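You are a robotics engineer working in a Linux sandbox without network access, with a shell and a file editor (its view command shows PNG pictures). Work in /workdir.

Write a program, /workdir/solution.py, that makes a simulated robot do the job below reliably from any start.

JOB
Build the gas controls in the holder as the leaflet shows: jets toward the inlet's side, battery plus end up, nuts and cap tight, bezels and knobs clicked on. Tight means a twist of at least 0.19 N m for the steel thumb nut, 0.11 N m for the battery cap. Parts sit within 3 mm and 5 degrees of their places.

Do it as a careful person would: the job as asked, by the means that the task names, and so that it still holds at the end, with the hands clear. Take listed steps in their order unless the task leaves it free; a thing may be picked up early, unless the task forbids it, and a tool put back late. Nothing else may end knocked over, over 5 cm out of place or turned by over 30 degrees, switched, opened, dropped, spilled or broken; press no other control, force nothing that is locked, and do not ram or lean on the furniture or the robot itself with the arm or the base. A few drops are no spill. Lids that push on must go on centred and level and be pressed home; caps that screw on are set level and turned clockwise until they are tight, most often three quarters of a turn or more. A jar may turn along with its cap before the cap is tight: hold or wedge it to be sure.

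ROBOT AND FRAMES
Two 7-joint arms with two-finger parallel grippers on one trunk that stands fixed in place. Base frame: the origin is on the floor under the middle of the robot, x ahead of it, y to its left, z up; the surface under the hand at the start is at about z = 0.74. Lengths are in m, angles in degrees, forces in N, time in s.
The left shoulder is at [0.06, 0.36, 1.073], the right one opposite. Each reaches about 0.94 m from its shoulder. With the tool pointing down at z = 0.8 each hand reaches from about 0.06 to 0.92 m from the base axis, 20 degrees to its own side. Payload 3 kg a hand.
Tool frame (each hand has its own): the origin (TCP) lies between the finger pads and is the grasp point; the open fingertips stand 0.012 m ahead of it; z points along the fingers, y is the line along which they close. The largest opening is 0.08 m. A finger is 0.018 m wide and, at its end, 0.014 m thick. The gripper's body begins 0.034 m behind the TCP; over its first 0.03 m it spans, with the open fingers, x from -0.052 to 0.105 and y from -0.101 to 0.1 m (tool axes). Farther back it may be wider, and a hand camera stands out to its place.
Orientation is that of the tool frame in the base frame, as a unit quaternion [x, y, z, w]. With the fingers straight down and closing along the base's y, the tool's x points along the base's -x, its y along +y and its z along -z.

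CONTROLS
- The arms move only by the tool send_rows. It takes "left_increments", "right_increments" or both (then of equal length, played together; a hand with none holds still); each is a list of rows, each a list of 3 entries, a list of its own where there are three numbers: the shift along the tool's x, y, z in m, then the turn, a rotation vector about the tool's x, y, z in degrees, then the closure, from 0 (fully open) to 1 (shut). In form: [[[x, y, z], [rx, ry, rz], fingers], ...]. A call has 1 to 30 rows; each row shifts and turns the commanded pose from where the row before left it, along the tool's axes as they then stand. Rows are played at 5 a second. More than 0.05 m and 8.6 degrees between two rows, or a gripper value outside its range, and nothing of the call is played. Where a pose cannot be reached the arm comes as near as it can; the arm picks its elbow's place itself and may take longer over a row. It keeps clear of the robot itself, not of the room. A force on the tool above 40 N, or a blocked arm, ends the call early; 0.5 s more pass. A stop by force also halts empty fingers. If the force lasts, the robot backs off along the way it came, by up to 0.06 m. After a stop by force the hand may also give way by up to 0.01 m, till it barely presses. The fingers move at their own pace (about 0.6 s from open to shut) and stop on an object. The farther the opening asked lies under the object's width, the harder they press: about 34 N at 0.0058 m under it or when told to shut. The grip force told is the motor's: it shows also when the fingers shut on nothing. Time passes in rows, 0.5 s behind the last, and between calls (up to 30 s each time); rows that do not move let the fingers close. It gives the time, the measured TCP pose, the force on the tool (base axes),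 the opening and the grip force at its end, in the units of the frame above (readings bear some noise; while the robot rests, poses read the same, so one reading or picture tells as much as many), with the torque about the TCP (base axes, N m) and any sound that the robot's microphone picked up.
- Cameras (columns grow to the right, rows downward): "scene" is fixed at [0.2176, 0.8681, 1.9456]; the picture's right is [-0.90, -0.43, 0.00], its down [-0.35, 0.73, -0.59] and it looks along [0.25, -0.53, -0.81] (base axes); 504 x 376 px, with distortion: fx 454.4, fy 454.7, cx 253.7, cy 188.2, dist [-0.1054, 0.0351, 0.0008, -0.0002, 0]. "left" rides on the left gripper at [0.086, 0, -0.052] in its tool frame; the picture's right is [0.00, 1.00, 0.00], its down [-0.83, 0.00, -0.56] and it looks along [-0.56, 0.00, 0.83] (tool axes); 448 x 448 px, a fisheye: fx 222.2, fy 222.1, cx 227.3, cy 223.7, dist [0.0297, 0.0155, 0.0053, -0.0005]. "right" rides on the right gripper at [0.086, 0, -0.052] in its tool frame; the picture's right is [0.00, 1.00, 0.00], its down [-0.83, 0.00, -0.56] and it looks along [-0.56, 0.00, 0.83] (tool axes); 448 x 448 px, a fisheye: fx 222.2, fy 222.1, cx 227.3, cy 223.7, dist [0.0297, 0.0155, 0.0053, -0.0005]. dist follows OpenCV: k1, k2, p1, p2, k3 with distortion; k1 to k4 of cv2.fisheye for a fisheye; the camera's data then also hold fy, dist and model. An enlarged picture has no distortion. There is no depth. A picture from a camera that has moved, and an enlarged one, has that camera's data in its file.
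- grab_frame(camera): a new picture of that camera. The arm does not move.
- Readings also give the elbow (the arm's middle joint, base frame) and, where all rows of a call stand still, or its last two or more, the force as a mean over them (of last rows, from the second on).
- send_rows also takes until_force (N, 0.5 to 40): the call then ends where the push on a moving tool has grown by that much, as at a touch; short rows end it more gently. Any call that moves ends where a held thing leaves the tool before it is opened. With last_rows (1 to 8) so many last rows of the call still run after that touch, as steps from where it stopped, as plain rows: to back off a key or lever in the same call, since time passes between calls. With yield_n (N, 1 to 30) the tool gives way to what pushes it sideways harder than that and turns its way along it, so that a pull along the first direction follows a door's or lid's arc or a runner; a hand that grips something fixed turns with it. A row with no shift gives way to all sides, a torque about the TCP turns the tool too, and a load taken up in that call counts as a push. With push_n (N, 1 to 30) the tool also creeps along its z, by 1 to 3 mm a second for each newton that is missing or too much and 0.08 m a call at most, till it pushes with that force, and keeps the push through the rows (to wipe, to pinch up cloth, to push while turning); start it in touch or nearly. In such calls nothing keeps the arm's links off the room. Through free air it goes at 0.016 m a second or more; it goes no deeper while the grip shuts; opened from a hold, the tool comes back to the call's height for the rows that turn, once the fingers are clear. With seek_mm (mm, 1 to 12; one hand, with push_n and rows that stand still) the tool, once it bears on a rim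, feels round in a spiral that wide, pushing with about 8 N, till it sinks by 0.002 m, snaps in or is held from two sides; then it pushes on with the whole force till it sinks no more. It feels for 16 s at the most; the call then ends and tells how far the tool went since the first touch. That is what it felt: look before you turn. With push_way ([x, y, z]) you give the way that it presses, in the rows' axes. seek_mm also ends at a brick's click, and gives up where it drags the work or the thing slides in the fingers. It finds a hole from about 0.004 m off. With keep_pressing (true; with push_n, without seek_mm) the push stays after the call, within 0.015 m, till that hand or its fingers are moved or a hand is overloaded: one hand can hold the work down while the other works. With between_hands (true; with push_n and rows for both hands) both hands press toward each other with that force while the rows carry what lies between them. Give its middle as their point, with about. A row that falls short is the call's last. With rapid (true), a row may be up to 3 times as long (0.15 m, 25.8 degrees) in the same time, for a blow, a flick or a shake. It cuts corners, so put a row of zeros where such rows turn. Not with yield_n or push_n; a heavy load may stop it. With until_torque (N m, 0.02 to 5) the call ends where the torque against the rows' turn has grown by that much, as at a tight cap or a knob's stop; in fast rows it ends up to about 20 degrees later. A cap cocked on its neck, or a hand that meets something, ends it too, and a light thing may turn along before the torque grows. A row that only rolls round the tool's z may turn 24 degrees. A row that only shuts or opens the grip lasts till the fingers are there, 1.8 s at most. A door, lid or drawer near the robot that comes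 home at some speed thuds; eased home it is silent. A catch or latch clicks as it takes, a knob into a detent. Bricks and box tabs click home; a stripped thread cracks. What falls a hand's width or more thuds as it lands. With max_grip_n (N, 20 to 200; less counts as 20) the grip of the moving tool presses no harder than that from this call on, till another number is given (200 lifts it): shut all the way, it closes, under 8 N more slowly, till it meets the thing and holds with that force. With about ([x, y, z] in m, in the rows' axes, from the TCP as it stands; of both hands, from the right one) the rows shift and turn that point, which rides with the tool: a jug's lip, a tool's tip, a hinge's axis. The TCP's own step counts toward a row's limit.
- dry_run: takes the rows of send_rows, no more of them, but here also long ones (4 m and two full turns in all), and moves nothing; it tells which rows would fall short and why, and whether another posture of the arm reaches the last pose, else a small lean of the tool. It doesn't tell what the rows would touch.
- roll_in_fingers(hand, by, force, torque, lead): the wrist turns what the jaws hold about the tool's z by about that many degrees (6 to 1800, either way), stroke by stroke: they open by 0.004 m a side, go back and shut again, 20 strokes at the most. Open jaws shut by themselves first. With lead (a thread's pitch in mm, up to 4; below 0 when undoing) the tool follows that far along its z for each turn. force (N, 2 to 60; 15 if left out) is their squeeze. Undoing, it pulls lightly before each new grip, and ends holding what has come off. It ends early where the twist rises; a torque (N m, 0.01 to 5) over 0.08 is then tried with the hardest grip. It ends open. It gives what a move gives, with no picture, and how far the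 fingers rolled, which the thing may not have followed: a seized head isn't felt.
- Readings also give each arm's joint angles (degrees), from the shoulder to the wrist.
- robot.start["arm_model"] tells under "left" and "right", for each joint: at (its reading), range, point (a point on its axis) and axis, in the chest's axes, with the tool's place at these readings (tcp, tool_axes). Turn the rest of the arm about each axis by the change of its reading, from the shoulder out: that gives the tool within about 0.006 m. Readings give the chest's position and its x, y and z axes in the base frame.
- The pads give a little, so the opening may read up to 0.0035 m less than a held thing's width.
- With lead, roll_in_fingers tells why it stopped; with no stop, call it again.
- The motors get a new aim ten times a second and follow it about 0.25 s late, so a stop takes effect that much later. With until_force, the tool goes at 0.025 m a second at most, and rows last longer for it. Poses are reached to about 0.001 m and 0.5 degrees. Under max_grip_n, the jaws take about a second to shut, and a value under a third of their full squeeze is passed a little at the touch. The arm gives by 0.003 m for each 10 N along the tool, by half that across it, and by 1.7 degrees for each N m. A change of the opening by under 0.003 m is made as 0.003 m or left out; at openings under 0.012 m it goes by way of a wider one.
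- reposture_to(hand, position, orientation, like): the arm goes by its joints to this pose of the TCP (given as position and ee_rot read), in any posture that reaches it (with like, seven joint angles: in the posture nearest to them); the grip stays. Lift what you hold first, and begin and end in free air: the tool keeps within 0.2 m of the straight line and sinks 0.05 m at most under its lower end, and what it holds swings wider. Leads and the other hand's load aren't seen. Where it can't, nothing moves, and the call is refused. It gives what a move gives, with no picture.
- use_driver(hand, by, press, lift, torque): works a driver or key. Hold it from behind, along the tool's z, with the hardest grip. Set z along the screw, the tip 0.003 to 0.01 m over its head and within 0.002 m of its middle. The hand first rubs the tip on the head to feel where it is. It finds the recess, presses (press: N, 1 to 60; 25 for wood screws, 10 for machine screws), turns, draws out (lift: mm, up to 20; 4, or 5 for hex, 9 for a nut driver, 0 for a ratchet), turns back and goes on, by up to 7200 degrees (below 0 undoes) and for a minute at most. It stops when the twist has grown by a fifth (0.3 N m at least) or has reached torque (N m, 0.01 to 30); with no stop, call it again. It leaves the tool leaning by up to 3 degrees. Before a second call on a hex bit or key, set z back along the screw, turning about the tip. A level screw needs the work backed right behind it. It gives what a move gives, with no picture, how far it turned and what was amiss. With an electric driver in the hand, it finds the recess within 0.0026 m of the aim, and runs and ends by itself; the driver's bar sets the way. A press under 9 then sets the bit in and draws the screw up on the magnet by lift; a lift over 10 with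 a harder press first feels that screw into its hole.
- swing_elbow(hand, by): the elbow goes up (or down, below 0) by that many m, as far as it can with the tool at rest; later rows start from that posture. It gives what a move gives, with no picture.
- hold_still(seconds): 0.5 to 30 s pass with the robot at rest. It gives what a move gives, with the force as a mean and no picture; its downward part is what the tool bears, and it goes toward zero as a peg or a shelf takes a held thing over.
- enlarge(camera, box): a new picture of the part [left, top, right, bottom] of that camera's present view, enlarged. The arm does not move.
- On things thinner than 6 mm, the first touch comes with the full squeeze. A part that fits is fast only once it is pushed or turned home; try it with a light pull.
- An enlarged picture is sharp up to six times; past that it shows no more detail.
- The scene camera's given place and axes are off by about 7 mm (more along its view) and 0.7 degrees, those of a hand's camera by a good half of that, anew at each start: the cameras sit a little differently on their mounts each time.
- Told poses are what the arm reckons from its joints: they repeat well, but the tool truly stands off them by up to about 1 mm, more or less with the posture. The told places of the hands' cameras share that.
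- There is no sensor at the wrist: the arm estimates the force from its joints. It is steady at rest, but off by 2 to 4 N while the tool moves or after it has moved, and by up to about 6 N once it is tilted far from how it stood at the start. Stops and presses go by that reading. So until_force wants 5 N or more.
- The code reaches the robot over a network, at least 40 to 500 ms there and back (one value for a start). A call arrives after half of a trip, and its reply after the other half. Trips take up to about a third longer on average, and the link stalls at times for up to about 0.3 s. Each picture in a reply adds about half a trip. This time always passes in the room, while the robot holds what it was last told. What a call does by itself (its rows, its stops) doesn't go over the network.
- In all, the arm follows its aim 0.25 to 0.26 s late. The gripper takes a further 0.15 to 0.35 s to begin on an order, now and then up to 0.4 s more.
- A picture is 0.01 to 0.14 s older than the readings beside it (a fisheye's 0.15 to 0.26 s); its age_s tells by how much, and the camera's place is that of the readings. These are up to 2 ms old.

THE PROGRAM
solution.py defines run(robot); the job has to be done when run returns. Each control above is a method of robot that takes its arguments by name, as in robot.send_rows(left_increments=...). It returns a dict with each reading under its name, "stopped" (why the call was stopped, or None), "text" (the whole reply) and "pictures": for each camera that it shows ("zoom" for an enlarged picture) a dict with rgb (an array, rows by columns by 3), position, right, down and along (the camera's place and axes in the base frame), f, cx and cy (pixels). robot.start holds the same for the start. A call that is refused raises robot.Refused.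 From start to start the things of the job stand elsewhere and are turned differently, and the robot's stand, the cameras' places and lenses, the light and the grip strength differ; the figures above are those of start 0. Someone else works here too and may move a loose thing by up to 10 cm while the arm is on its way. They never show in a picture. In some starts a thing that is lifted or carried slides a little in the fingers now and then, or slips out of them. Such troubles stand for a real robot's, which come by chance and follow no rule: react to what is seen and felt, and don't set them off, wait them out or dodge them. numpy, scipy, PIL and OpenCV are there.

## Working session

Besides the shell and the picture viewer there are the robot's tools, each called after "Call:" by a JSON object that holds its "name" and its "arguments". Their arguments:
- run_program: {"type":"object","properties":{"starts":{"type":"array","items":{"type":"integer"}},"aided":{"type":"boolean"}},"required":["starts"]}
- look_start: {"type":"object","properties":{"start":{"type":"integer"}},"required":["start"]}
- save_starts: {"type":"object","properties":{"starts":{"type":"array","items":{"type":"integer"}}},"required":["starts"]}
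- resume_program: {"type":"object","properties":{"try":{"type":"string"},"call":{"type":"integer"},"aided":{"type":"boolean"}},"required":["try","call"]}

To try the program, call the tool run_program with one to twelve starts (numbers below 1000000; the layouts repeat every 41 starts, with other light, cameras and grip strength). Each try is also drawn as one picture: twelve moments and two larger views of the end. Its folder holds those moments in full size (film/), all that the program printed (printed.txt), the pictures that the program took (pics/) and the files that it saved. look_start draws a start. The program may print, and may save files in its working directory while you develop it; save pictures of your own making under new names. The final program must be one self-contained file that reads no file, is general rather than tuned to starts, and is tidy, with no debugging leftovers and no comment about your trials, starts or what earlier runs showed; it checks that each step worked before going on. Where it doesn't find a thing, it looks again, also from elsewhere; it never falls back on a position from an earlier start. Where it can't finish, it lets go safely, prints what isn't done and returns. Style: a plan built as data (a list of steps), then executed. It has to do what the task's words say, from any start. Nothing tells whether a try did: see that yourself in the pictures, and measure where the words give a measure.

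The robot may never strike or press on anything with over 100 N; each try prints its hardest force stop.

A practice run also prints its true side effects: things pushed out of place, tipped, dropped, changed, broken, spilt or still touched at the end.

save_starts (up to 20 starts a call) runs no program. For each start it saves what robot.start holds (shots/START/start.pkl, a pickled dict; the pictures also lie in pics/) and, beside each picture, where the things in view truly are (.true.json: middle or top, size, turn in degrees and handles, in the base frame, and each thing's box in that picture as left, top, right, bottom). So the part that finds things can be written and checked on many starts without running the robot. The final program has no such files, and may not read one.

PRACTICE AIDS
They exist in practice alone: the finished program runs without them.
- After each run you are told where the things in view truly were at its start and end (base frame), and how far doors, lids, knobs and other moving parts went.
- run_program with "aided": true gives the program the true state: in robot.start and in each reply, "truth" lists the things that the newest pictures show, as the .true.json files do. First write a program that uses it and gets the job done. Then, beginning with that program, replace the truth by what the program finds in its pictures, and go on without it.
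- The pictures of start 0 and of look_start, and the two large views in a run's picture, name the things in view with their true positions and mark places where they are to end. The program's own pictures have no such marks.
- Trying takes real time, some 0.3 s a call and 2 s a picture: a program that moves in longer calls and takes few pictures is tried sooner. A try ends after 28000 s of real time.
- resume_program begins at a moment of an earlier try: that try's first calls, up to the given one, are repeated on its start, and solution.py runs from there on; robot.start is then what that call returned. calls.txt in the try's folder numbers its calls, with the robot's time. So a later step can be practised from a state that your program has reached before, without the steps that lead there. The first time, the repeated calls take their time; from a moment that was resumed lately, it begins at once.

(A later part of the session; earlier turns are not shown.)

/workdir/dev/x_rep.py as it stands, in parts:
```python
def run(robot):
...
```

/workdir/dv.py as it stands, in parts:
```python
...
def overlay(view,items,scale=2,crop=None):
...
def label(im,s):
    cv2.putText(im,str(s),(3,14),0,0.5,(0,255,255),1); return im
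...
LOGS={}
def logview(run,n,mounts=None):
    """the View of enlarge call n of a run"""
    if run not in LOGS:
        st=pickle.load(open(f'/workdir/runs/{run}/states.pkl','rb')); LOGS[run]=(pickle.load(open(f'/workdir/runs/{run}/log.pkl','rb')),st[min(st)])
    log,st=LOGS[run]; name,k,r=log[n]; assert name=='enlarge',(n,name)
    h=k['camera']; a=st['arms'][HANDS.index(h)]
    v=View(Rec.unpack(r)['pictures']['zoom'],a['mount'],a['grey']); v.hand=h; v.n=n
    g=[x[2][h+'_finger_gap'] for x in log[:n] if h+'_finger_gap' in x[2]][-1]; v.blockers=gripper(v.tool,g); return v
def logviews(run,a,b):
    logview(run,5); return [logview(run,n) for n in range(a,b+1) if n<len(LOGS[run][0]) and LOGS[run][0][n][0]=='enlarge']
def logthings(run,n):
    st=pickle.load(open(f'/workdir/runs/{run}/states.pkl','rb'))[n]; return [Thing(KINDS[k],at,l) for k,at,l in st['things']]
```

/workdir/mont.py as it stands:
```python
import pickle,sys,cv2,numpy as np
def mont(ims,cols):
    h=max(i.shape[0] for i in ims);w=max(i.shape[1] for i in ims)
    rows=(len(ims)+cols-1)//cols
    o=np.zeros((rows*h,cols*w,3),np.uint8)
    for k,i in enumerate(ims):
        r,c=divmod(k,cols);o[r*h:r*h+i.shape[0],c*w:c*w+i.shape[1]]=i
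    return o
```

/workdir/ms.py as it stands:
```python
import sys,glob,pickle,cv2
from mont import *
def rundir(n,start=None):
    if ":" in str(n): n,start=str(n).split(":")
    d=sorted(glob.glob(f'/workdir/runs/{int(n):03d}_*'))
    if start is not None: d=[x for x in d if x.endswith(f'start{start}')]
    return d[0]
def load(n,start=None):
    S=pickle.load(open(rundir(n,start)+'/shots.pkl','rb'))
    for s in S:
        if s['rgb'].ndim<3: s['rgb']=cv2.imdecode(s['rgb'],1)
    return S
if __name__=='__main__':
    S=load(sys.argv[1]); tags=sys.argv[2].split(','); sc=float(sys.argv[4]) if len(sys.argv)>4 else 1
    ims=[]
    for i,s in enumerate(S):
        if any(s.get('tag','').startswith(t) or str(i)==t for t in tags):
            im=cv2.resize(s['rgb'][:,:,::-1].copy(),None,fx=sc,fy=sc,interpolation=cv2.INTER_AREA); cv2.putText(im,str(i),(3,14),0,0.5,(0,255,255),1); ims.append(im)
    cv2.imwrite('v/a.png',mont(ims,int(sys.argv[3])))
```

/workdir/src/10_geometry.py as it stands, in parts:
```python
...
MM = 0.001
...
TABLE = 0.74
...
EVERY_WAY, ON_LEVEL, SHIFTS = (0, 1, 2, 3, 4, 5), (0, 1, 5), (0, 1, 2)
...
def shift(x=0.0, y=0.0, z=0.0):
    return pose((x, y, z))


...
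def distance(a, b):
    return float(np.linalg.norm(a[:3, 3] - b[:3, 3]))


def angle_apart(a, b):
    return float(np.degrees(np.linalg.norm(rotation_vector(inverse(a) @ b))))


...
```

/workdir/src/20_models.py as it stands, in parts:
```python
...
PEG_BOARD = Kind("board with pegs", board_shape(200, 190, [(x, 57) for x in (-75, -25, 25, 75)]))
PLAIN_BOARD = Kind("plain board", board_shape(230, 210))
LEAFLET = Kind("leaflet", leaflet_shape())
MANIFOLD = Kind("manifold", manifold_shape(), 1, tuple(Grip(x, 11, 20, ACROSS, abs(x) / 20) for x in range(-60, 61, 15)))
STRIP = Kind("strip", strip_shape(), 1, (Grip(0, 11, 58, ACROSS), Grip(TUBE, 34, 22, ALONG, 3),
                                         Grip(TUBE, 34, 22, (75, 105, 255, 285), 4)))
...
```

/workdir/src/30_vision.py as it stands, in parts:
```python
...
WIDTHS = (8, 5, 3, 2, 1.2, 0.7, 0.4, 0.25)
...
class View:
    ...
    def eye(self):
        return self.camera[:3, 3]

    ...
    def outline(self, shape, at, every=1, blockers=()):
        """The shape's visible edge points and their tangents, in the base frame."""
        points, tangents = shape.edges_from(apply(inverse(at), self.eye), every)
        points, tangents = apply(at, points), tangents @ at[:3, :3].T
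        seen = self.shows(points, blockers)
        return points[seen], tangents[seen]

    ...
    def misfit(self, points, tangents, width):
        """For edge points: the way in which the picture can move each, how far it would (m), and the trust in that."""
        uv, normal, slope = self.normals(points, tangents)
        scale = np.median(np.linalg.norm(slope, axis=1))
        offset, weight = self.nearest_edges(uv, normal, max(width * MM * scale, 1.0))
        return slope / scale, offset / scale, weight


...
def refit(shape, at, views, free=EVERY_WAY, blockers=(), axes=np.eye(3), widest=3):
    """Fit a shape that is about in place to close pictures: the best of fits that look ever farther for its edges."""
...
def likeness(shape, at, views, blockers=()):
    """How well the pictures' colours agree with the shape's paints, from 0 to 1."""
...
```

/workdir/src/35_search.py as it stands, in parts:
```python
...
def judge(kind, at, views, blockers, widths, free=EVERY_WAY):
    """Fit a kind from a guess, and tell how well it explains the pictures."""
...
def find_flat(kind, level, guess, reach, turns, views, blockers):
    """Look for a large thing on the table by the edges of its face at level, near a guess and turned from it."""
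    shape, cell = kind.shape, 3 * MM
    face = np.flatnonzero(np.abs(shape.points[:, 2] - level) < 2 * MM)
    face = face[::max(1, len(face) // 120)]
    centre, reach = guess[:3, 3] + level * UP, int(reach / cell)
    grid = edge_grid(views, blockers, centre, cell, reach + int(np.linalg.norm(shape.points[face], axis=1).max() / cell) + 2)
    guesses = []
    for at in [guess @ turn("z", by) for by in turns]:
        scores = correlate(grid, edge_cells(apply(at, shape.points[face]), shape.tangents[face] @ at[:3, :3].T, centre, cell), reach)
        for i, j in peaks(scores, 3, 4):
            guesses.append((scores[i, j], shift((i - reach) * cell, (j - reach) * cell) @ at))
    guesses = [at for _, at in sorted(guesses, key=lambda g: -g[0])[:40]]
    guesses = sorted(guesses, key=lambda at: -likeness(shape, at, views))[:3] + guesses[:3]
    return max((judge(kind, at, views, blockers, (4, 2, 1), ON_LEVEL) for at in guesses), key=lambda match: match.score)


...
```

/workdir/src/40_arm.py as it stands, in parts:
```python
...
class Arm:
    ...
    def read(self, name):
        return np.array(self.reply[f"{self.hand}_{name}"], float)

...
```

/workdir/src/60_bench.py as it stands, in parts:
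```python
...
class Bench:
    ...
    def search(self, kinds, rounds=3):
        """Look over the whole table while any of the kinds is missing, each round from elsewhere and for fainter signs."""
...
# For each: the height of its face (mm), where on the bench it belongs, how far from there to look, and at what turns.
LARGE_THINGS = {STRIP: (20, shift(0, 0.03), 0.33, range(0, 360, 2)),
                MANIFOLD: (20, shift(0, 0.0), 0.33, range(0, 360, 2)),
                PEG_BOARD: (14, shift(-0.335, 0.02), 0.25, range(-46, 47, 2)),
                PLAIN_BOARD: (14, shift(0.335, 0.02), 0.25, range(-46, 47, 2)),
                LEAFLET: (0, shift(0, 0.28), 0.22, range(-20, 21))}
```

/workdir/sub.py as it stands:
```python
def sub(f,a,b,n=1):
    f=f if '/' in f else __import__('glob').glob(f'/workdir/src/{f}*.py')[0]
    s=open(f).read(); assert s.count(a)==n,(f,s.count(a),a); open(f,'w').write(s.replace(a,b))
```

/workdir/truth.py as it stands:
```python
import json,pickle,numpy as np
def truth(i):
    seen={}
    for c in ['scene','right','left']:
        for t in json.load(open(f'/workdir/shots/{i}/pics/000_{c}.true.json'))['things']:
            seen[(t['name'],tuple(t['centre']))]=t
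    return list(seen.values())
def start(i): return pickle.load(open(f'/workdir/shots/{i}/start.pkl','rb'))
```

```bash
cd /workdir && cat > dev/perview.py <<'E'
from dv import *
import re, multiprocessing as mp
def one(run):
    L=open(f'/workdir/runs/{run}/full.txt').read().split('\n'); st=pickle.load(open(f'/workdir/runs/{run}/states.pkl','rb')); out=[]; mark=None
    for i,l in enumerate(L):
        if l.startswith('MARK'): mark=int(l.split()[1])
        m=re.match(r'(\d+) measure (\w+) \[(.*?)\].* sup ([\d.]+) like ([\d.]+)',l)
        if m and mark in st:
            n=int(m[1]); things=logthings(run,mark); mark=None; p=np.array(m[3].split(),float)
            t=min([t for t in things if t.kind.name==m[2]],key=lambda t:np.linalg.norm(t.middle-p)); others=[o for o in things if o is not t]
            vs=logviews(run,n-8,n)[-2:]
            mt=judge(t.kind,refit(t.shape,t.at,vs,blockers=others,widest=5)[0],vs,others,WIDTHS[-1:])
            per=[]
            for v in vs:
                P,T=v.outline(t.shape,mt.thing.at,1,others); per.append((float(v.misfit(P,T,0.25)[2].mean()) if len(P) else 0,len(P)))
            nxt=[x for x in L[i+1:i+5] if re.search('not gripped|met something|not where',x)]
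            out.append((per[1][0]/max(per[0][0],0.01),per,mt.support,mt.likeness,run,n,m[2],nxt[0][-25:] if nxt else ''))
    return out
if __name__=='__main__':
    runs=[d.split('/')[-2] for d in sorted(glob.glob('/workdir/runs/02[78]_start*/log.pkl'))]
    with mp.Pool(2) as p: R=sum(p.map(one,runs,1),[])
    print(len(R)); R=[r for r in R if r[2]>0.28]
    for r in sorted(R,key=lambda r:r[0])[:22]: print('%.2f'%r[0],['%.2f/%d'%p for p in r[1]],'%.2f %.2f'%r[2:4],*r[4:])
    print()
    for r in sorted(R,key=lambda r:-r[0])[:5]: print('%.2f'%r[0],['%.2f/%d'%p for p in r[1]],'%.2f %.2f'%r[2:4],*r[4:])
E
time ./py dev/perview.py
```

```text
371
0.02 ['0.69/165', '0.01/164'] 0.35 0.96 028_start6 432 spacer he spacer was not gripped
0.06 ['0.58/401', '0.03/376'] 0.31 0.62 028_start16 618 bezel  right hand met something
0.06 ['0.69/196', '0.04/223'] 0.34 0.96 028_start9 422 nut : the nut was not gripped
0.06 ['0.72/165', '0.05/164'] 0.39 0.95 028_start11 580 spacer he spacer was not gripped
0.07 ['0.74/278', '0.05/181'] 0.48 0.61 028_start3 686 cap : the cap was not gripped
0.08 ['0.65/342', '0.05/373'] 0.34 0.58 028_start4 649 bezel the bezel was not gripped
0.09 ['0.77/565', '0.07/529'] 0.43 0.68 028_start13 406 knob  the knob was not gripped
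0.39 ['0.54/342', '0.21/374'] 0.37 0.87 028_start6 149 bezel 
0.39 ['0.61/342', '0.24/371'] 0.42 1.00 028_start6 795 bezel 
0.47 ['0.57/342', '0.27/374'] 0.41 1.00 028_start6 826 bezel 
0.71 ['0.89/85', '0.63/139'] 0.73 0.36 027_start27 345 spacer 
0.73 ['1.00/69', '0.73/164'] 0.81 0.87 028_start11 431 spacer 
0.75 ['1.05/69', '0.79/165'] 0.88 0.84 028_start7 497 spacer 
0.75 ['0.64/342', '0.48/366'] 0.56 0.93 028_start9 253 bezel 
0.75 ['0.90/81', '0.67/165'] 0.75 0.77 028_start15 325 spacer 
0.76 ['0.65/275', '0.49/247'] 0.58 0.93 028_start6 768 cap 
0.77 ['0.89/83', '0.68/165'] 0.76 0.73 028_start13 350 spacer 
0.77 ['0.73/342', '0.56/370'] 0.65 0.98 027_start24 392 bezel 
0.77 ['0.79/201', '0.61/255'] 0.69 0.99 027_start24 483 nut 
0.78 ['0.49/528', '0.38/569'] 0.45 0.99 028_start4 300 valve 
0.78 ['0.96/86', '0.74/164'] 0.81 0.88 028_start11 677 spacer 
0.78 ['0.72/342', '0.56/376'] 0.63 0.89 028_start12 659 bezel 

1.77 ['0.36/568', '0.64/520'] 0.49 0.96 028_start6 921 knob 
1.49 ['0.49/179', '0.73/224'] 0.61 0.91 028_start3 608 nut 
1.48 ['0.48/372', '0.71/511'] 0.61 0.99 027_start14 848 knob 
1.40 ['0.45/455', '0.62/539'] 0.54 0.99 027_start27 853 knob 
1.40 ['0.47/276', '0.66/446'] 0.59 0.93 028_start4 202 valve 
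real	2m53.760s
user	5m20.348s
sys	0m3.604s
```

```bash
cd /workdir && sed -n '22,40p' runs/028_start0/full.txt | cut -c1-190; echo ....; grep -A14 "^== 5[12][0-9] fit strip" runs/028_start6/full.txt | cut -c1-200 | head -24; echo ....; grep -A12 "^== 70[0-9]" runs/028_start3/full.txt | cut -c1-200 | head -14;  grep -B6 -A2 "^713" runs/028_start3/full.txt | cut -c1-200 | head -14
```

```text
bezel [ 0.627  -0.2777  0.76  ] tilt 0 yaw -1
MARK 134 t 514
154 TROUBLE ['advance']
manifold: no way to take a manifold was found
MARK 154 t 571
== 154 fit manifold left cost 2.1 from [0.75  0.1   0.773] tilt 0 hold [ 0.   0.  16.5] slant 0 yaw -92 lean 0 -> [0.639 0.086 0.783] yaw -90 lean 0
163 aim [-0.77 -0.57  0.39] mm [ 0.    0.   -0.01] deg sup 0.52
167 measure manifold [0.7495 0.1009 0.7739] tilt 0.4 sup 0.63 like 1.00 [-0.98 -1.14  0.54] mm [-0.37  0.04  0.29] deg
171 grasp left err [ 0.06 -0.45 -0.14] mm [-0.4   0.09  0.29] deg
175 load gap 20.0 sup 0.70 d [0.3  0.17 0.16] [ 0.56 -0.25 -0.07]
178 load gap 20.0 sup 0.75 d [-0.02 -0.06  0.02] [-0.21 -0.01  0.02]
182 entry at [-0.93 -0.12 16.93] F [-1.   0.2 -5.5] T [-0.18  0.05 -0.08] gap 0.02 []
183 press at [-0.33  0.18  0.03] F [-0.6  0.6 -4.1] T [-0.17 -0.03  0.15] gap 0.02 ['stop 15 (left hand): for']
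189 measure manifold [0.6507 0.0873 0.8009] tilt 0.0 sup 0.72 like 1.00 [-0.1  -0.13 -0.27] mm [ 0.    0.03 -0.02] deg
MARK 189 t 656
189 placed manifold [-0.1  -0.13 -0.31] mm [ 0.    0.   -0.02] deg
MARK 189 t 656
== 189 fit valve 1 left cost 0.3 from [0.582 0.19  0.779] tilt 0 hold [ 0.8  0.  42. ] slant 0 yaw 15 lean 0 -> [0.639 0.192 0.829] yaw 0 lean 0
193 aim [ 0.59 -0.22  0.27] mm [0. 0. 0.] deg sup 0.74
....
....
== 708 relocate cap right cost 8.7 from [0.44  0.116 0.754] tilt 89 hold [-5.5  0.  12.1] slant 70.0 yaw -28 lean 19 -> [0.363 0.064 0.759] yaw 60 lean 46
713 measure cap [0.4403 0.1159 0.7551] tilt 89.9 sup 0.73 like 0.99 [-1.42  0.66 -0.34] mm [0.75 0.99 0.72] deg
713 TROUBLE ['advance', '<genexpr>', 'relocate', 'take']
cap: the cap has to be taken another way
MARK 713 t 2584
== 713 relocate cap left cost 1.1 from [0.44  0.116 0.755] tilt 90 hold [-3.  0. 12.] slant 90.0 yaw -29 lean 0 -> [ 0.363 -0.13   0.758] yaw -59 lean 0
718 measure cap [0.4404 0.116  0.7552] tilt 89.5 sup 0.72 like 0.98 [-0.07 -0.08 -0.01] mm [ 0.19 -0.38  0.01] deg
722 grasp left err [-0.54 -0.3  -0.76] mm [ 0.   -0.04  0.02] deg
726 load gap 29.1 sup 0.76 d [-0.12  0.18  0.15] [ 0.   -0.51 -0.21]
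734 measure cap [ 0.3543 -0.1341  0.7558] tilt 89.5 sup 0.72 like 0.99 [-0.84  9.45 -0.05] mm [ 0.19 -0.51  0.43] deg
MARK 734 t 2626
== 734 relocate cap right cost 9.0 from [ 0.354 -0.134  0.756] tilt 89 hold [-3.  0. 12.] slant -40.0 yaw 121 lean 49 -> [0.359 0.051 0.758] yaw 90 lean 16
740 measure cap [ 0.3545 -0.135   0.755 ] tilt 89.4 sup 0.74 like 1.00 [ 0.88  0.18 -0.81] mm [-0.54 -0.06 -0.03] deg
== 693 relocate cap right cost 0.8 from [0.365 0.069 0.756] tilt 90 hold [-3.   0.1 12. ] slant 90.0 yaw 63 lean 0 -> [0.362 0.064 0.758] yaw 63 lean 0
698 measure cap [0.366  0.0697 0.7558] tilt 92.4 sup 0.04 like 0.00 [-0.26  0.34 -0.86] mm [-1.04  2.51  1.14] deg
708 TROUBLE ['advance', '<genexpr>', 'relocate', 'take']
cap: the cap is not where it was
MARK 708 t 2569
== 708 relocate cap right cost 8.7 from [0.44  0.116 0.754] tilt 89 hold [-5.5  0.  12.1] slant 70.0 yaw -28 lean 19 -> [0.363 0.064 0.759] yaw 60 lean 46
713 measure cap [0.4403 0.1159 0.7551] tilt 89.9 sup 0.73 like 0.99 [-1.42  0.66 -0.34] mm [0.75 0.99 0.72] deg
713 TROUBLE ['advance', '<genexpr>', 'relocate', 'take']
cap: the cap has to be taken another way
MARK 713 t 2584
```

```bash
cd /workdir && sed -n '1,22p' runs/028_start0/full.txt | cut -c1-120; echo ...; awk '/^== 6[3-9][0-9]|^== 7[0-9][0-9]/ || /TROUBLE/ && $1>600 && $1<800' runs/028_start3/full.txt | cut -c1-190; echo ....;  grep -B14 -A12 "^554 TROUBLE" runs/028_start6/full.txt | cut -c1-210
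```

```text
missing []
holder [0.6394 0.0865 0.7607] tilt 0 yaw -90
strip [0.8508 0.1236 0.7617] tilt 0 yaw -91
manifold [0.882  0.1132 0.7734] tilt 0 yaw 89
board with pegs [0.7042 0.4223 0.7534] tilt 0 yaw -90
plain board [ 0.7077 -0.2365  0.7464] tilt 0 yaw -84
leaflet [1.0606 0.0876 0.8719] tilt 0 yaw -91
valve [0.5698 0.381  0.7784] tilt 0 yaw -159
nut [0.6736 0.5574 0.7478] tilt 0 yaw 111
nut [0.6035 0.5623 0.7474] tilt 0 yaw 115
spacer [0.6155 0.3991 0.772 ] tilt 0 yaw 3
valve [0.8414 0.397  0.7788] tilt 0 yaw -25
spacer [0.7482 0.5593 0.758 ] tilt 0 yaw 0
valve [0.5818 0.1904 0.779 ] tilt 0 yaw -75
bezel [ 0.5845 -0.2031  0.7495] tilt 20 yaw -179
battery [ 0.4746 -0.1689  0.7647] tilt 0 yaw -1
bezel [ 0.5873 -0.0628  0.7489] tilt 16 yaw 1
knob [ 0.6958 -0.1973  0.7664] tilt 0 yaw -171
cap [ 0.7576 -0.138   0.7668] tilt 0 yaw 1
knob [ 0.7116 -0.3705  0.7599] tilt 25 yaw 171
knob [ 0.5878 -0.407   0.753 ] tilt 0 yaw -74
bezel [ 0.627  -0.2777  0.76  ] tilt 0 yaw -1
...
== 632 fit battery right cost 1.0 from [ 0.417 -0.155  0.765] tilt 0 hold [ 0.  0. 45.] slant 0.0 yaw 30 lean 0 -> [ 0.54  -0.127  0.855] yaw 90 lean 0
== 660 relocate cap right cost 8.3 from [ 0.606 -0.173  0.752] tilt 180 hold [ 0.  -0.   6.5] slant 155.0 yaw 176 lean 25 -> [0.365 0.068 0.759] yaw 60 lean 49
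== 680 relocate cap left cost 8.6 from [0.364 0.069 0.756] tilt 90 hold [-3.   0.1 12. ] slant -40.0 yaw -118 lean 50 -> [ 0.359 -0.177  0.758] yaw -90 lean 16
693 TROUBLE ['advance', '<genexpr>', 'relocate', 'take']
== 693 relocate cap right cost 0.8 from [0.365 0.069 0.756] tilt 90 hold [-3.   0.1 12. ] slant 90.0 yaw 63 lean 0 -> [0.362 0.064 0.758] yaw 63 lean 0
708 TROUBLE ['advance', '<genexpr>', 'relocate', 'take']
== 708 relocate cap right cost 8.7 from [0.44  0.116 0.754] tilt 89 hold [-5.5  0.  12.1] slant 70.0 yaw -28 lean 19 -> [0.363 0.064 0.759] yaw 60 lean 46
713 TROUBLE ['advance', '<genexpr>', 'relocate', 'take']
== 713 relocate cap left cost 1.1 from [0.44  0.116 0.755] tilt 90 hold [-3.  0. 12.] slant 90.0 yaw -29 lean 0 -> [ 0.363 -0.13   0.758] yaw -59 lean 0
== 734 relocate cap right cost 9.0 from [ 0.354 -0.134  0.756] tilt 89 hold [-3.  0. 12.] slant -40.0 yaw 121 lean 49 -> [0.359 0.051 0.758] yaw 90 lean 16
== 756 fit cap left cost 1.4 from [0.357 0.046 0.753] tilt 0 hold [ 0.   0.  17.5] slant 0.0 yaw -44 lean 0 -> [ 0.538 -0.127  0.859] yaw -90 lean 0
== 785 fit bezel 1 right cost 4.5 from [ 0.593 -0.39   0.761] tilt 0 hold [ 0.   0.  16.5] slant 0.0 yaw 1 lean 0 -> [0.539 0.092 0.838] yaw 90 lean 0
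....
MARK 509 t 1305
== 509 fit strip right cost 3.7 from [0.834 0.062 0.762] tilt 0 hold [114.   0.  34.] slant -10 yaw -4 lean 10 -> [ 0.638 -0.076  0.838] yaw 0 lean 10
517 aim [-0.89  1.04  0.82] mm [0.   0.   0.03] deg sup 0.47
521 measure strip [0.8354 0.063  0.7625] tilt 0.9 sup 0.66 like 0.96 [-0.87  1.61  0.65] mm [ 0.92 -0.17  0.15] deg
525 grasp right err [-0.4   0.16 -0.71] mm [ 0.12  0.12 -0.23] deg
530 load gap 22.4 sup 0.64 d [0.32 1.04 0.79] [0.51 0.02 0.02]
534 load gap 22.4 sup 0.72 d [-0.02  0.2   0.26] [0.17 0.09 0.05]
538 entry at [ 0.26  0.12 14.78] F [ 1.   0.9 -2.6] T [-0.47 -0.03  0.15] gap 0.0224 []
539 press at [ 0.46 -0.38  3.28] F [ 1.7  0.2 -2. ] T [-0.34  0.13  0.14] gap 0.0224 ['stop 11 (right hand): fo']
540 seek False at [-2.04 -2.38  2.28] F [2.1 3.  7.8] T [-0.48  0.19 -0.04] gap 0.022 ['the right tool went sinc']
546 load gap 22.0 sup 0.70 d [ 6.58 -0.28 -1.49] [-0.66 -1.67 -3.44]
550 entry at [ 0.08  0.09 14.12] F [ 2.9  0.5 -2.2] T [-0.54  0.15  0.04] gap 0.022 []
551 press at [-0.12 -0.31  3.52] F [ 1.8  0.  -0.5] T [0.1  0.24 0.21] gap 0.022 ['stop 11 (right hand): fo']
552 seek False at [-3.82 -1.71  2.52] F [2.4 1.3 3.8] T [ 0.05  0.04 -0.22] gap 0.022 ['the right tool went sinc']
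554 TROUBLE ['advance', 'fit_in']
strip: it does not go in
559 load gap 22.0 sup 0.68 d [ 3.36 -0.26 -0.18] [-0.17 -1.92 -1.98]
568 measure strip [0.8265 0.0626 0.7621] tilt 0.8 sup 0.62 like 0.96 [ 0.95 -8.34 -0.89] mm [ 0.77 -0.22  2.45] deg
== 568 fit strip right cost 4.5 from [0.826 0.063 0.763] tilt 0 hold [114.   0.  34.] slant -10 yaw 14 lean 10 -> [ 0.639 -0.075  0.839] yaw 15 lean 10
576 aim [ 0.84 -0.22 -0.08] mm [0.   0.   0.07] deg sup 0.44
580 measure strip [0.8259 0.0627 0.7625] tilt 0.6 sup 0.62 like 0.97 [ 0.01 -0.13 -0.2 ] mm [ 0.51 -0.3  -0.09] deg
584 grasp right err [-0.02  0.57 -0.57] mm [-0.07  0.06 -0.17] deg
589 load gap 21.7 sup 0.67 d [-1.05  0.91  0.98] [ 0.63 -0.39  0.31]
593 load gap 21.7 sup 0.70 d [-0.52 -0.18  0.31] [0.11 0.14 0.29]
597 entry at [-0.23  0.04 14.39] F [ 2.6  1.  -1.9] T [-0.52  0.36  0.26] gap 0.0217 []
598 press at [0.57 0.04 0.79] F [ 0.5  2.1 -0.5] T [-0.7   0.13  0.  ] gap 0.0217 ['stop 14 (right hand): fo']
604 measure strip [0.6399 0.0386 0.8278] tilt 0.4 sup 0.70 like 0.99 [-0.33  1.17  0.47] mm [ 0.39 -0.15 -0.67] deg
```

```bash
cd /workdir && cat > dev/big.py <<'E'
from dv import *
import multiprocessing as mp, time
def wide_views(run):
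    logview(run,5); log,st=LOGS[run]
    vs=[v for v in logviews(run,30,90)]
    f=[v for v in vs if 0.40<448/v.f*(v.eye[2]-TABLE)<0.6 and v.eye[2]-TABLE>0.33]
    return f[:8]
def one(run):
    views=wide_views(run); st=pickle.load(open(f'/workdir/runs/{run}/states.pkl','rb')); things=logthings(run,min(st)); H=things[0]; out=run+f' {len(views)} '
    T={t['name']:t for t in truth(int(run.split('start')[1])%41)}; known=[H]
    for kind,name in ((STRIP,'control strip'),(MANIFOLD,'gas manifold')):
        level, near, reach, turns = LARGE_THINGS[kind]
        m=find_flat(kind,level*MM,H.at@near,reach,turns,views,known); known.append(m.thing)
        key=[k for k in T[name] if 'mid' in k][0]
        out+=f'{kind.name} err {np.linalg.norm((m.thing.middle-T[name][key])[:2])*1e3:.0f} sup {m.support:.2f} like {m.likeness:.2f} | '
    return out
if __name__=='__main__':
    runs=sys.argv[1:] or [d.split('/')[-2] for d in sorted(glob.glob('/workdir/runs/02[78]_start*/log.pkl'))]
    with mp.Pool(2) as p:
        for s in p.imap(one,runs): print(s,flush=True)
E
./py dev/big.py; ./py - <<'E'
exec(open('dev/big.py').read().split('if __name')[0])
vs=wide_views('028_start0'); th=logthings('028_start0',134)
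ims=[label(overlay(v,[(t.shape,t.at) for t in th[1:3]],1),v.n) for v in vs]
cv2.imwrite('v/a.png',np.vstack([np.hstack(ims[:4]),np.hstack(ims[4:])]))
E
```

```text
multiprocessing.pool.RemoteTraceback: 
"""
Traceback (most recent call last):
  File "/workdir/dev/big.py", line 14, in one
    key=[k for k in T[name] if 'mid' in k][0]
        ~~~~~~~~~~~~~~~~~~~~~~~~~~~~~~~~~~^^^
IndexError: list index out of range
"""

The above exception was the direct cause of the following exception:

Traceback (most recent call last):
  File "/workdir/dev/big.py", line 20, in <module>
    for s in p.imap(one,runs): print(s,flush=True)
             ~~~~~~^^^^^^^^^^
IndexError: list index out of range
Traceback (most recent call last):
  File "<stdin>", line 4, in <module>
ValueError: all the input array dimensions except for the concatenation axis must match exactly, but along dimension 1, the array at index 0 has size 1792 and the array at index 1 has size 896
```

View /workdir/v/a.png

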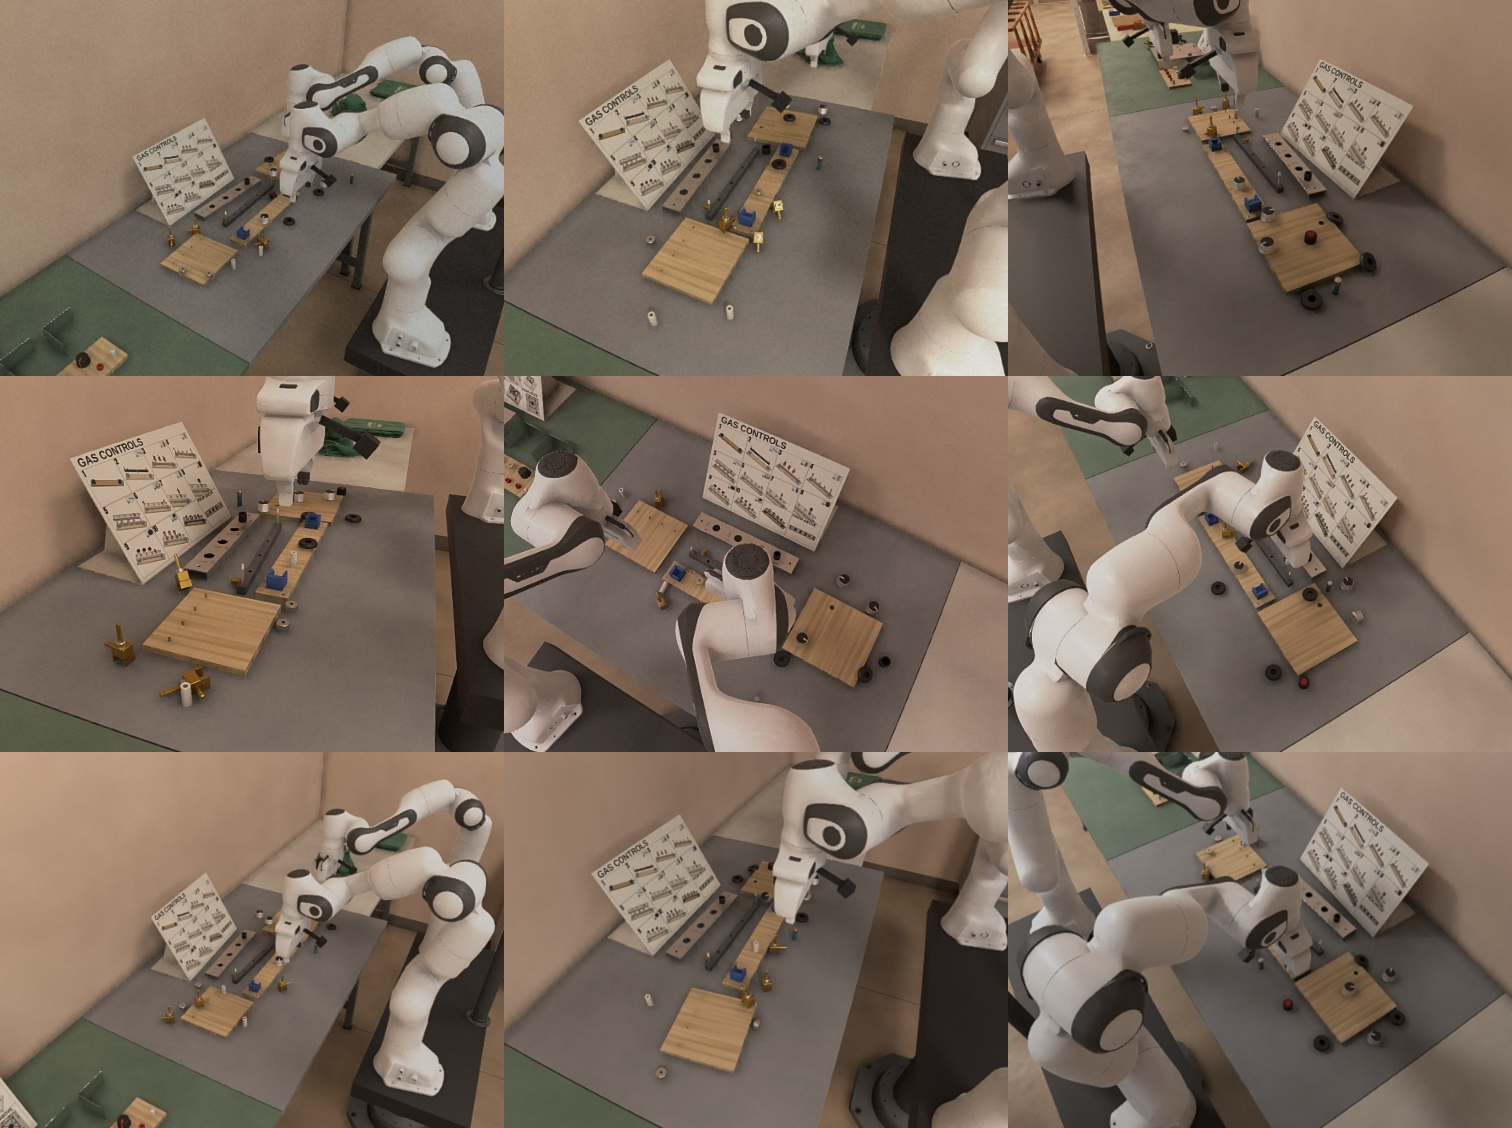

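```bash
cd /workdir && ./py - <<'E'
from sub import sub
s=open('dev/big.py').read()
s=s.replace("f=[v for v in vs if 0.40<448/v.f*(v.eye[2]-TABLE)<0.6 and v.eye[2]-TABLE>0.33]","f=[v for v in vs if v.f<900 and v.eye[2]-TABLE>0.33]")
s=s.replace("key=[k for k in T[name] if 'mid' in k][0]","key=[k for k in T[name] if k in ('centre','center','position','at','middle')][0]")
open('dev/big.py','w').write(s)
from truth import truth
print(truth(0)[0])
E
./py dev/big.py 2>&1 | tail -18; ./py - <<'E'
exec(open('dev/big.py').read().split('if __name')[0])
vs=wide_views('028_start0'); th=logthings('028_start0',134)
ims=[label(overlay(v,[(t.shape,t.at) for t in th[1:3]],1),v.n) for v in vs]
cv2.imwrite('v/a.png',np.hstack(ims[2:6]))
E
```

```text
{'name': 'gas manifold', 'centre': [0.75, 0.1, 0.774], 'size': [0.344, 0.044, 0.068], 'yaw': -91.0, 'tilt': 0, 'foot_top_z': [0.74, 0.808], 'box': [60, 253, 184, 285]}
027_start14 8 strip err 1 sup 0.72 like 0.95 | manifold err 1 sup 0.63 like 1.00 | 
027_start24 8 strip err 1 sup 0.72 like 0.91 | manifold err 1 sup 0.62 like 0.95 | 
027_start27 8 strip err 1 sup 0.68 like 0.95 | manifold err 1 sup 0.45 like 1.00 | 
027_start8 8 strip err 0 sup 0.66 like 0.96 | manifold err 1 sup 0.54 like 0.96 | 
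028_start0 8 strip err 1 sup 0.66 like 0.97 | manifold err 133 sup 0.40 like 0.88 | 
028_start11 8 strip err 1 sup 0.68 like 0.91 | manifold err 0 sup 0.54 like 0.95 | 
028_start12 8 strip err 1 sup 0.62 like 0.95 | manifold err 2 sup 0.59 like 0.95 | 
028_start13 8 strip err 1 sup 0.66 like 0.96 | manifold err 1 sup 0.49 like 0.99 | 
028_start15 8 strip err 0 sup 0.69 like 0.95 | manifold err 2 sup 0.45 like 0.95 | 
028_start16 8 strip err 0 sup 0.68 like 0.95 | manifold err 1 sup 0.58 like 0.87 | 
028_start2 8 strip err 1 sup 0.54 like 0.94 | manifold err 1 sup 0.58 like 1.00 | 
028_start3 8 strip err 1 sup 0.62 like 0.91 | manifold err 1 sup 0.60 like 1.00 | 
028_start4 8 strip err 2 sup 0.67 like 0.95 | manifold err 1 sup 0.57 like 0.98 | 
028_start6 8 strip err 1 sup 0.60 like 0.94 | manifold err 1 sup 0.57 like 0.96 | 
028_start7 8 strip err 3 sup 0.48 like 0.96 | manifold err 4 sup 0.35 like 0.95 | 
028_start9 8 strip err 0 sup 0.65 like 0.94 | manifold err 1 sup 0.60 like 0.97 | 
```

View /workdir/v/a.png

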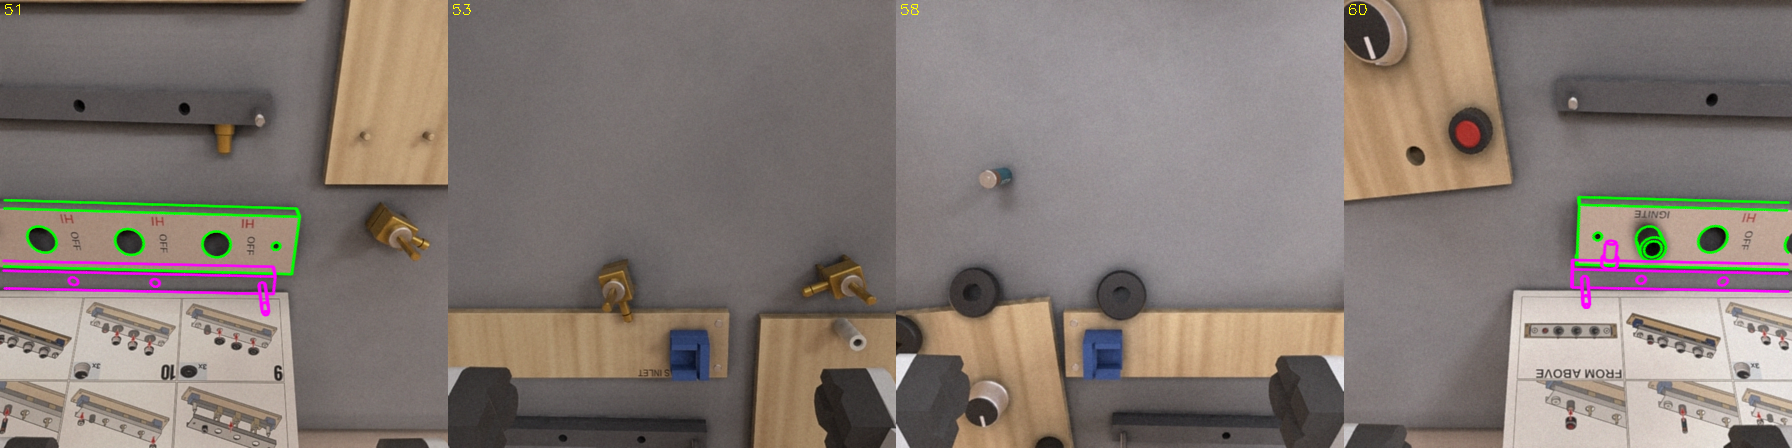

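```bash
cd /workdir && ./py - <<'E'
from sub import sub
sub('35','''    guesses = [at for _, at in sorted(guesses, key=lambda g: -g[0])[:40]]
    guesses = sorted(guesses, key=lambda at: -likeness(shape, at, views))[:3] + guesses[:3]
    return max((judge(kind, at, views, blockers, (4, 2, 1), ON_LEVEL) for at in guesses), key=lambda match: match.score)
''','''    apart = []
    for _, at in sorted(guesses, key=lambda g: -g[0]):
        if len(apart) < 30 and all(distance(at, other) > 8 * MM or angle_apart(at, other) > 5 for other in apart):
            apart.append(at)
    guesses = sorted(apart, key=lambda at: -likeness(shape, at, views))[:5] + apart[:5]
    return max((judge(kind, at, views, blockers, (4, 2, 1), ON_LEVEL) for at in guesses), key=lambda match: match.score)
''')
sub('60','''LARGE_THINGS = {STRIP: (20, shift(0, 0.03), 0.33, range(0, 360, 2)),
                MANIFOLD: (20, shift(0, 0.0), 0.33, range(0, 360, 2)),
                PEG_BOARD: (14, shift(-0.335, 0.02), 0.25, range(-46, 47, 2)),
                PLAIN_BOARD: (14, shift(0.335, 0.02), 0.25, range(-46, 47, 2)),
                LEAFLET: (0, shift(0, 0.28), 0.22, range(-20, 21))}''','''LARGE_THINGS = {STRIP: (20, shift(0, 0.03), 0.33, range(0, 360, 2)),
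                LEAFLET: (0, shift(0, 0.28), 0.22, range(-20, 21)),
                MANIFOLD: (20, shift(0, 0.0), 0.33, range(0, 360, 2)),
                PEG_BOARD: (14, shift(-0.335, 0.02), 0.25, range(-46, 47, 2)),
                PLAIN_BOARD: (14, shift(0.335, 0.02), 0.25, range(-46, 47, 2))}''')
s=open('dev/big.py').read()
a=s.index("    for kind,name in"); b=s.index("    return out")
s=s[:a]+'''    ref={t.kind:t.middle for t in things}; ref[STRIP]=T['control strip']['centre']; ref[MANIFOLD]=T['gas manifold']['centre']
    for kind in LARGE_THINGS:
        level, near, reach, turns = LARGE_THINGS[kind]
        m=find_flat(kind,level*MM,H.at@near,reach,turns,views,known if kind is not MANIFOLD or not os.environ.get('NOLEAF') else known[:2]); known.append(m.thing)
        out+=f'{kind.name[:5]} {np.linalg.norm((m.thing.middle-ref[kind])[:2])*1e3:.0f} {m.support:.2f} {m.likeness:.2f} | '
'''+s[b:]
open('dev/big.py','w').write(s)
E
time ./py dev/big.py; NOLEAF=1 ./py dev/big.py 028_start0 026_start20 023_start5 022_start10 022_start1
```

```text
027_start14 8 strip 1 0.72 0.95 | leafl 0 0.81 0.94 | manif 1 0.63 1.00 | board 0 0.75 0.93 | plain 0 0.82 0.96 | 
027_start24 8 strip 1 0.72 0.91 | leafl 0 0.89 0.97 | manif 1 0.62 0.95 | board 0 0.85 0.99 | plain 0 0.83 0.95 | 
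027_start27 8 strip 1 0.68 0.95 | leafl 0 0.81 1.00 | manif 1 0.45 1.00 | board 0 0.79 1.00 | plain 0 0.83 1.00 | 
027_start8 8 strip 0 0.66 0.96 | leafl 0 0.77 0.93 | manif 1 0.54 0.96 | board 0 0.86 0.99 | plain 0 0.80 1.00 | 
028_start0 8 strip 1 0.66 0.97 | leafl 9 0.81 1.00 | manif 0 0.52 0.98 | board 0 0.85 0.97 | plain 0 0.74 0.87 | 
028_start11 8 strip 1 0.68 0.91 | leafl 0 0.85 1.00 | manif 0 0.54 0.94 | board 0 0.85 1.00 | plain 0 0.83 1.00 | 
028_start12 8 strip 1 0.62 0.95 | leafl 0 0.88 1.00 | manif 2 0.59 0.95 | board 0 0.85 0.98 | plain 0 0.84 0.95 | 
028_start13 8 strip 1 0.66 0.96 | leafl 0 0.90 1.00 | manif 1 0.49 0.99 | board 0 0.84 0.99 | plain 0 0.85 0.88 | 
028_start15 8 strip 0 0.69 0.95 | leafl 0 0.81 0.95 | manif 2 0.44 0.95 | board 0 0.83 0.88 | plain 0 0.76 0.92 | 
028_start16 8 strip 0 0.68 0.95 | leafl 0 0.85 0.97 | manif 1 0.58 0.87 | board 0 0.84 0.90 | plain 0 0.89 0.97 | 
028_start2 8 strip 1 0.54 0.94 | leafl 4 0.75 1.00 | manif 1 0.58 1.00 | board 0 0.78 1.00 | plain 0 0.84 0.88 | 
028_start3 8 strip 1 0.62 0.91 | leafl 3 0.81 1.00 | manif 1 0.60 1.00 | board 0 0.71 0.99 | plain 0 0.81 0.87 | 
028_start4 8 strip 2 0.67 0.95 | leafl 10 0.81 0.94 | manif 1 0.57 0.98 | board 0 0.80 0.99 | plain 0 0.56 0.95 | 
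028_start6 8 strip 1 0.60 0.94 | leafl 0 0.77 1.00 | manif 1 0.57 0.96 | board 0 0.86 0.94 | plain 0 0.60 0.98 | 
028_start7 8 strip 1 0.49 0.95 | leafl 32 0.56 0.97 | manif 4 0.35 0.95 | board 0 0.85 0.98 | plain 0 0.83 0.97 | 
028_start9 8 strip 0 0.65 0.94 | leafl 0 0.85 1.00 | manif 1 0.60 0.97 | board 0 0.83 0.94 | plain 0 0.85 1.00 | 
028_start0 8 strip 1 0.66 0.97 | leafl 9 0.81 1.00 | manif 133 0.40 0.88 | board 0 0.85 0.97 | plain 0 0.74 0.87 | 
026_start20 8 strip 1 0.62 0.96 | leafl 7 0.70 0.95 | manif 1 0.53 0.93 | board 0 0.86 0.97 | plain 0 0.71 0.99 | 
023_start5 8 strip 1 0.69 0.93 | leafl 0 0.86 1.00 | manif 1 0.56 0.98 | board 0 0.87 0.99 | plain 0 0.61 0.98 | 
022_start10 8 strip 0 0.66 0.95 | leafl 0 0.88 0.87 | manif 1 0.64 0.95 | board 0 0.87 1.00 | plain 0 0.79 0.95 | 
022_start1 8 strip 2 0.62 0.96 | leafl 0 0.70 1.00 | manif 1 0.53 0.93 | board 0 0.84 0.99 | plain 0 0.80 0.99 | 
real	1m6.105s
user	1m58.451s
sys	0m3.056s
```

```bash
cd /workdir && ./py - <<'E'
exec(open('dev/big.py').read().split('if __name')[0])
for run in ('028_start0','028_start4','028_start2','028_start3','026_start20'):
    views=wide_views(run); st=pickle.load(open(f'/workdir/runs/{run}/states.pkl','rb')); things=logthings(run,min(st)); H=things[0]
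    old=[t for t in things if t.kind is LEAFLET][0]; known=things[:2]
    level, near, reach, turns = LARGE_THINGS[LEAFLET]
    m=find_flat(LEAFLET,0,H.at@near,reach,turns,views,known); o=judge(LEAFLET,old.at,views,known,(1,),ON_LEVEL)
    print(run,'new %.2f %.2f'%(m.support,m.score),m.thing.middle,'old %.2f %.2f'%(o.support,o.score),o.thing.middle)
E
```

```text
028_start0 new 0.81 3.23 [1.0523 0.0907 0.8719] old 0.60 2.14 [1.061  0.0875 0.8719]
028_start4 new 0.81 3.13 [0.9945 0.1179 0.872 ] old 0.74 2.69 [0.9938 0.1276 0.872 ]
028_start2 new 0.75 2.89 [0.947  0.0478 0.8722] old 0.75 2.81 [0.9472 0.0518 0.8722]
028_start3 new 0.81 3.22 [0.9562 0.0034 0.8716] old 0.82 3.24 [ 0.9562 -0.0001  0.8716]
026_start20 new 0.70 2.56 [1.0438 0.123  0.8717] old 0.63 2.25 [1.0434 0.1298 0.8717]
```

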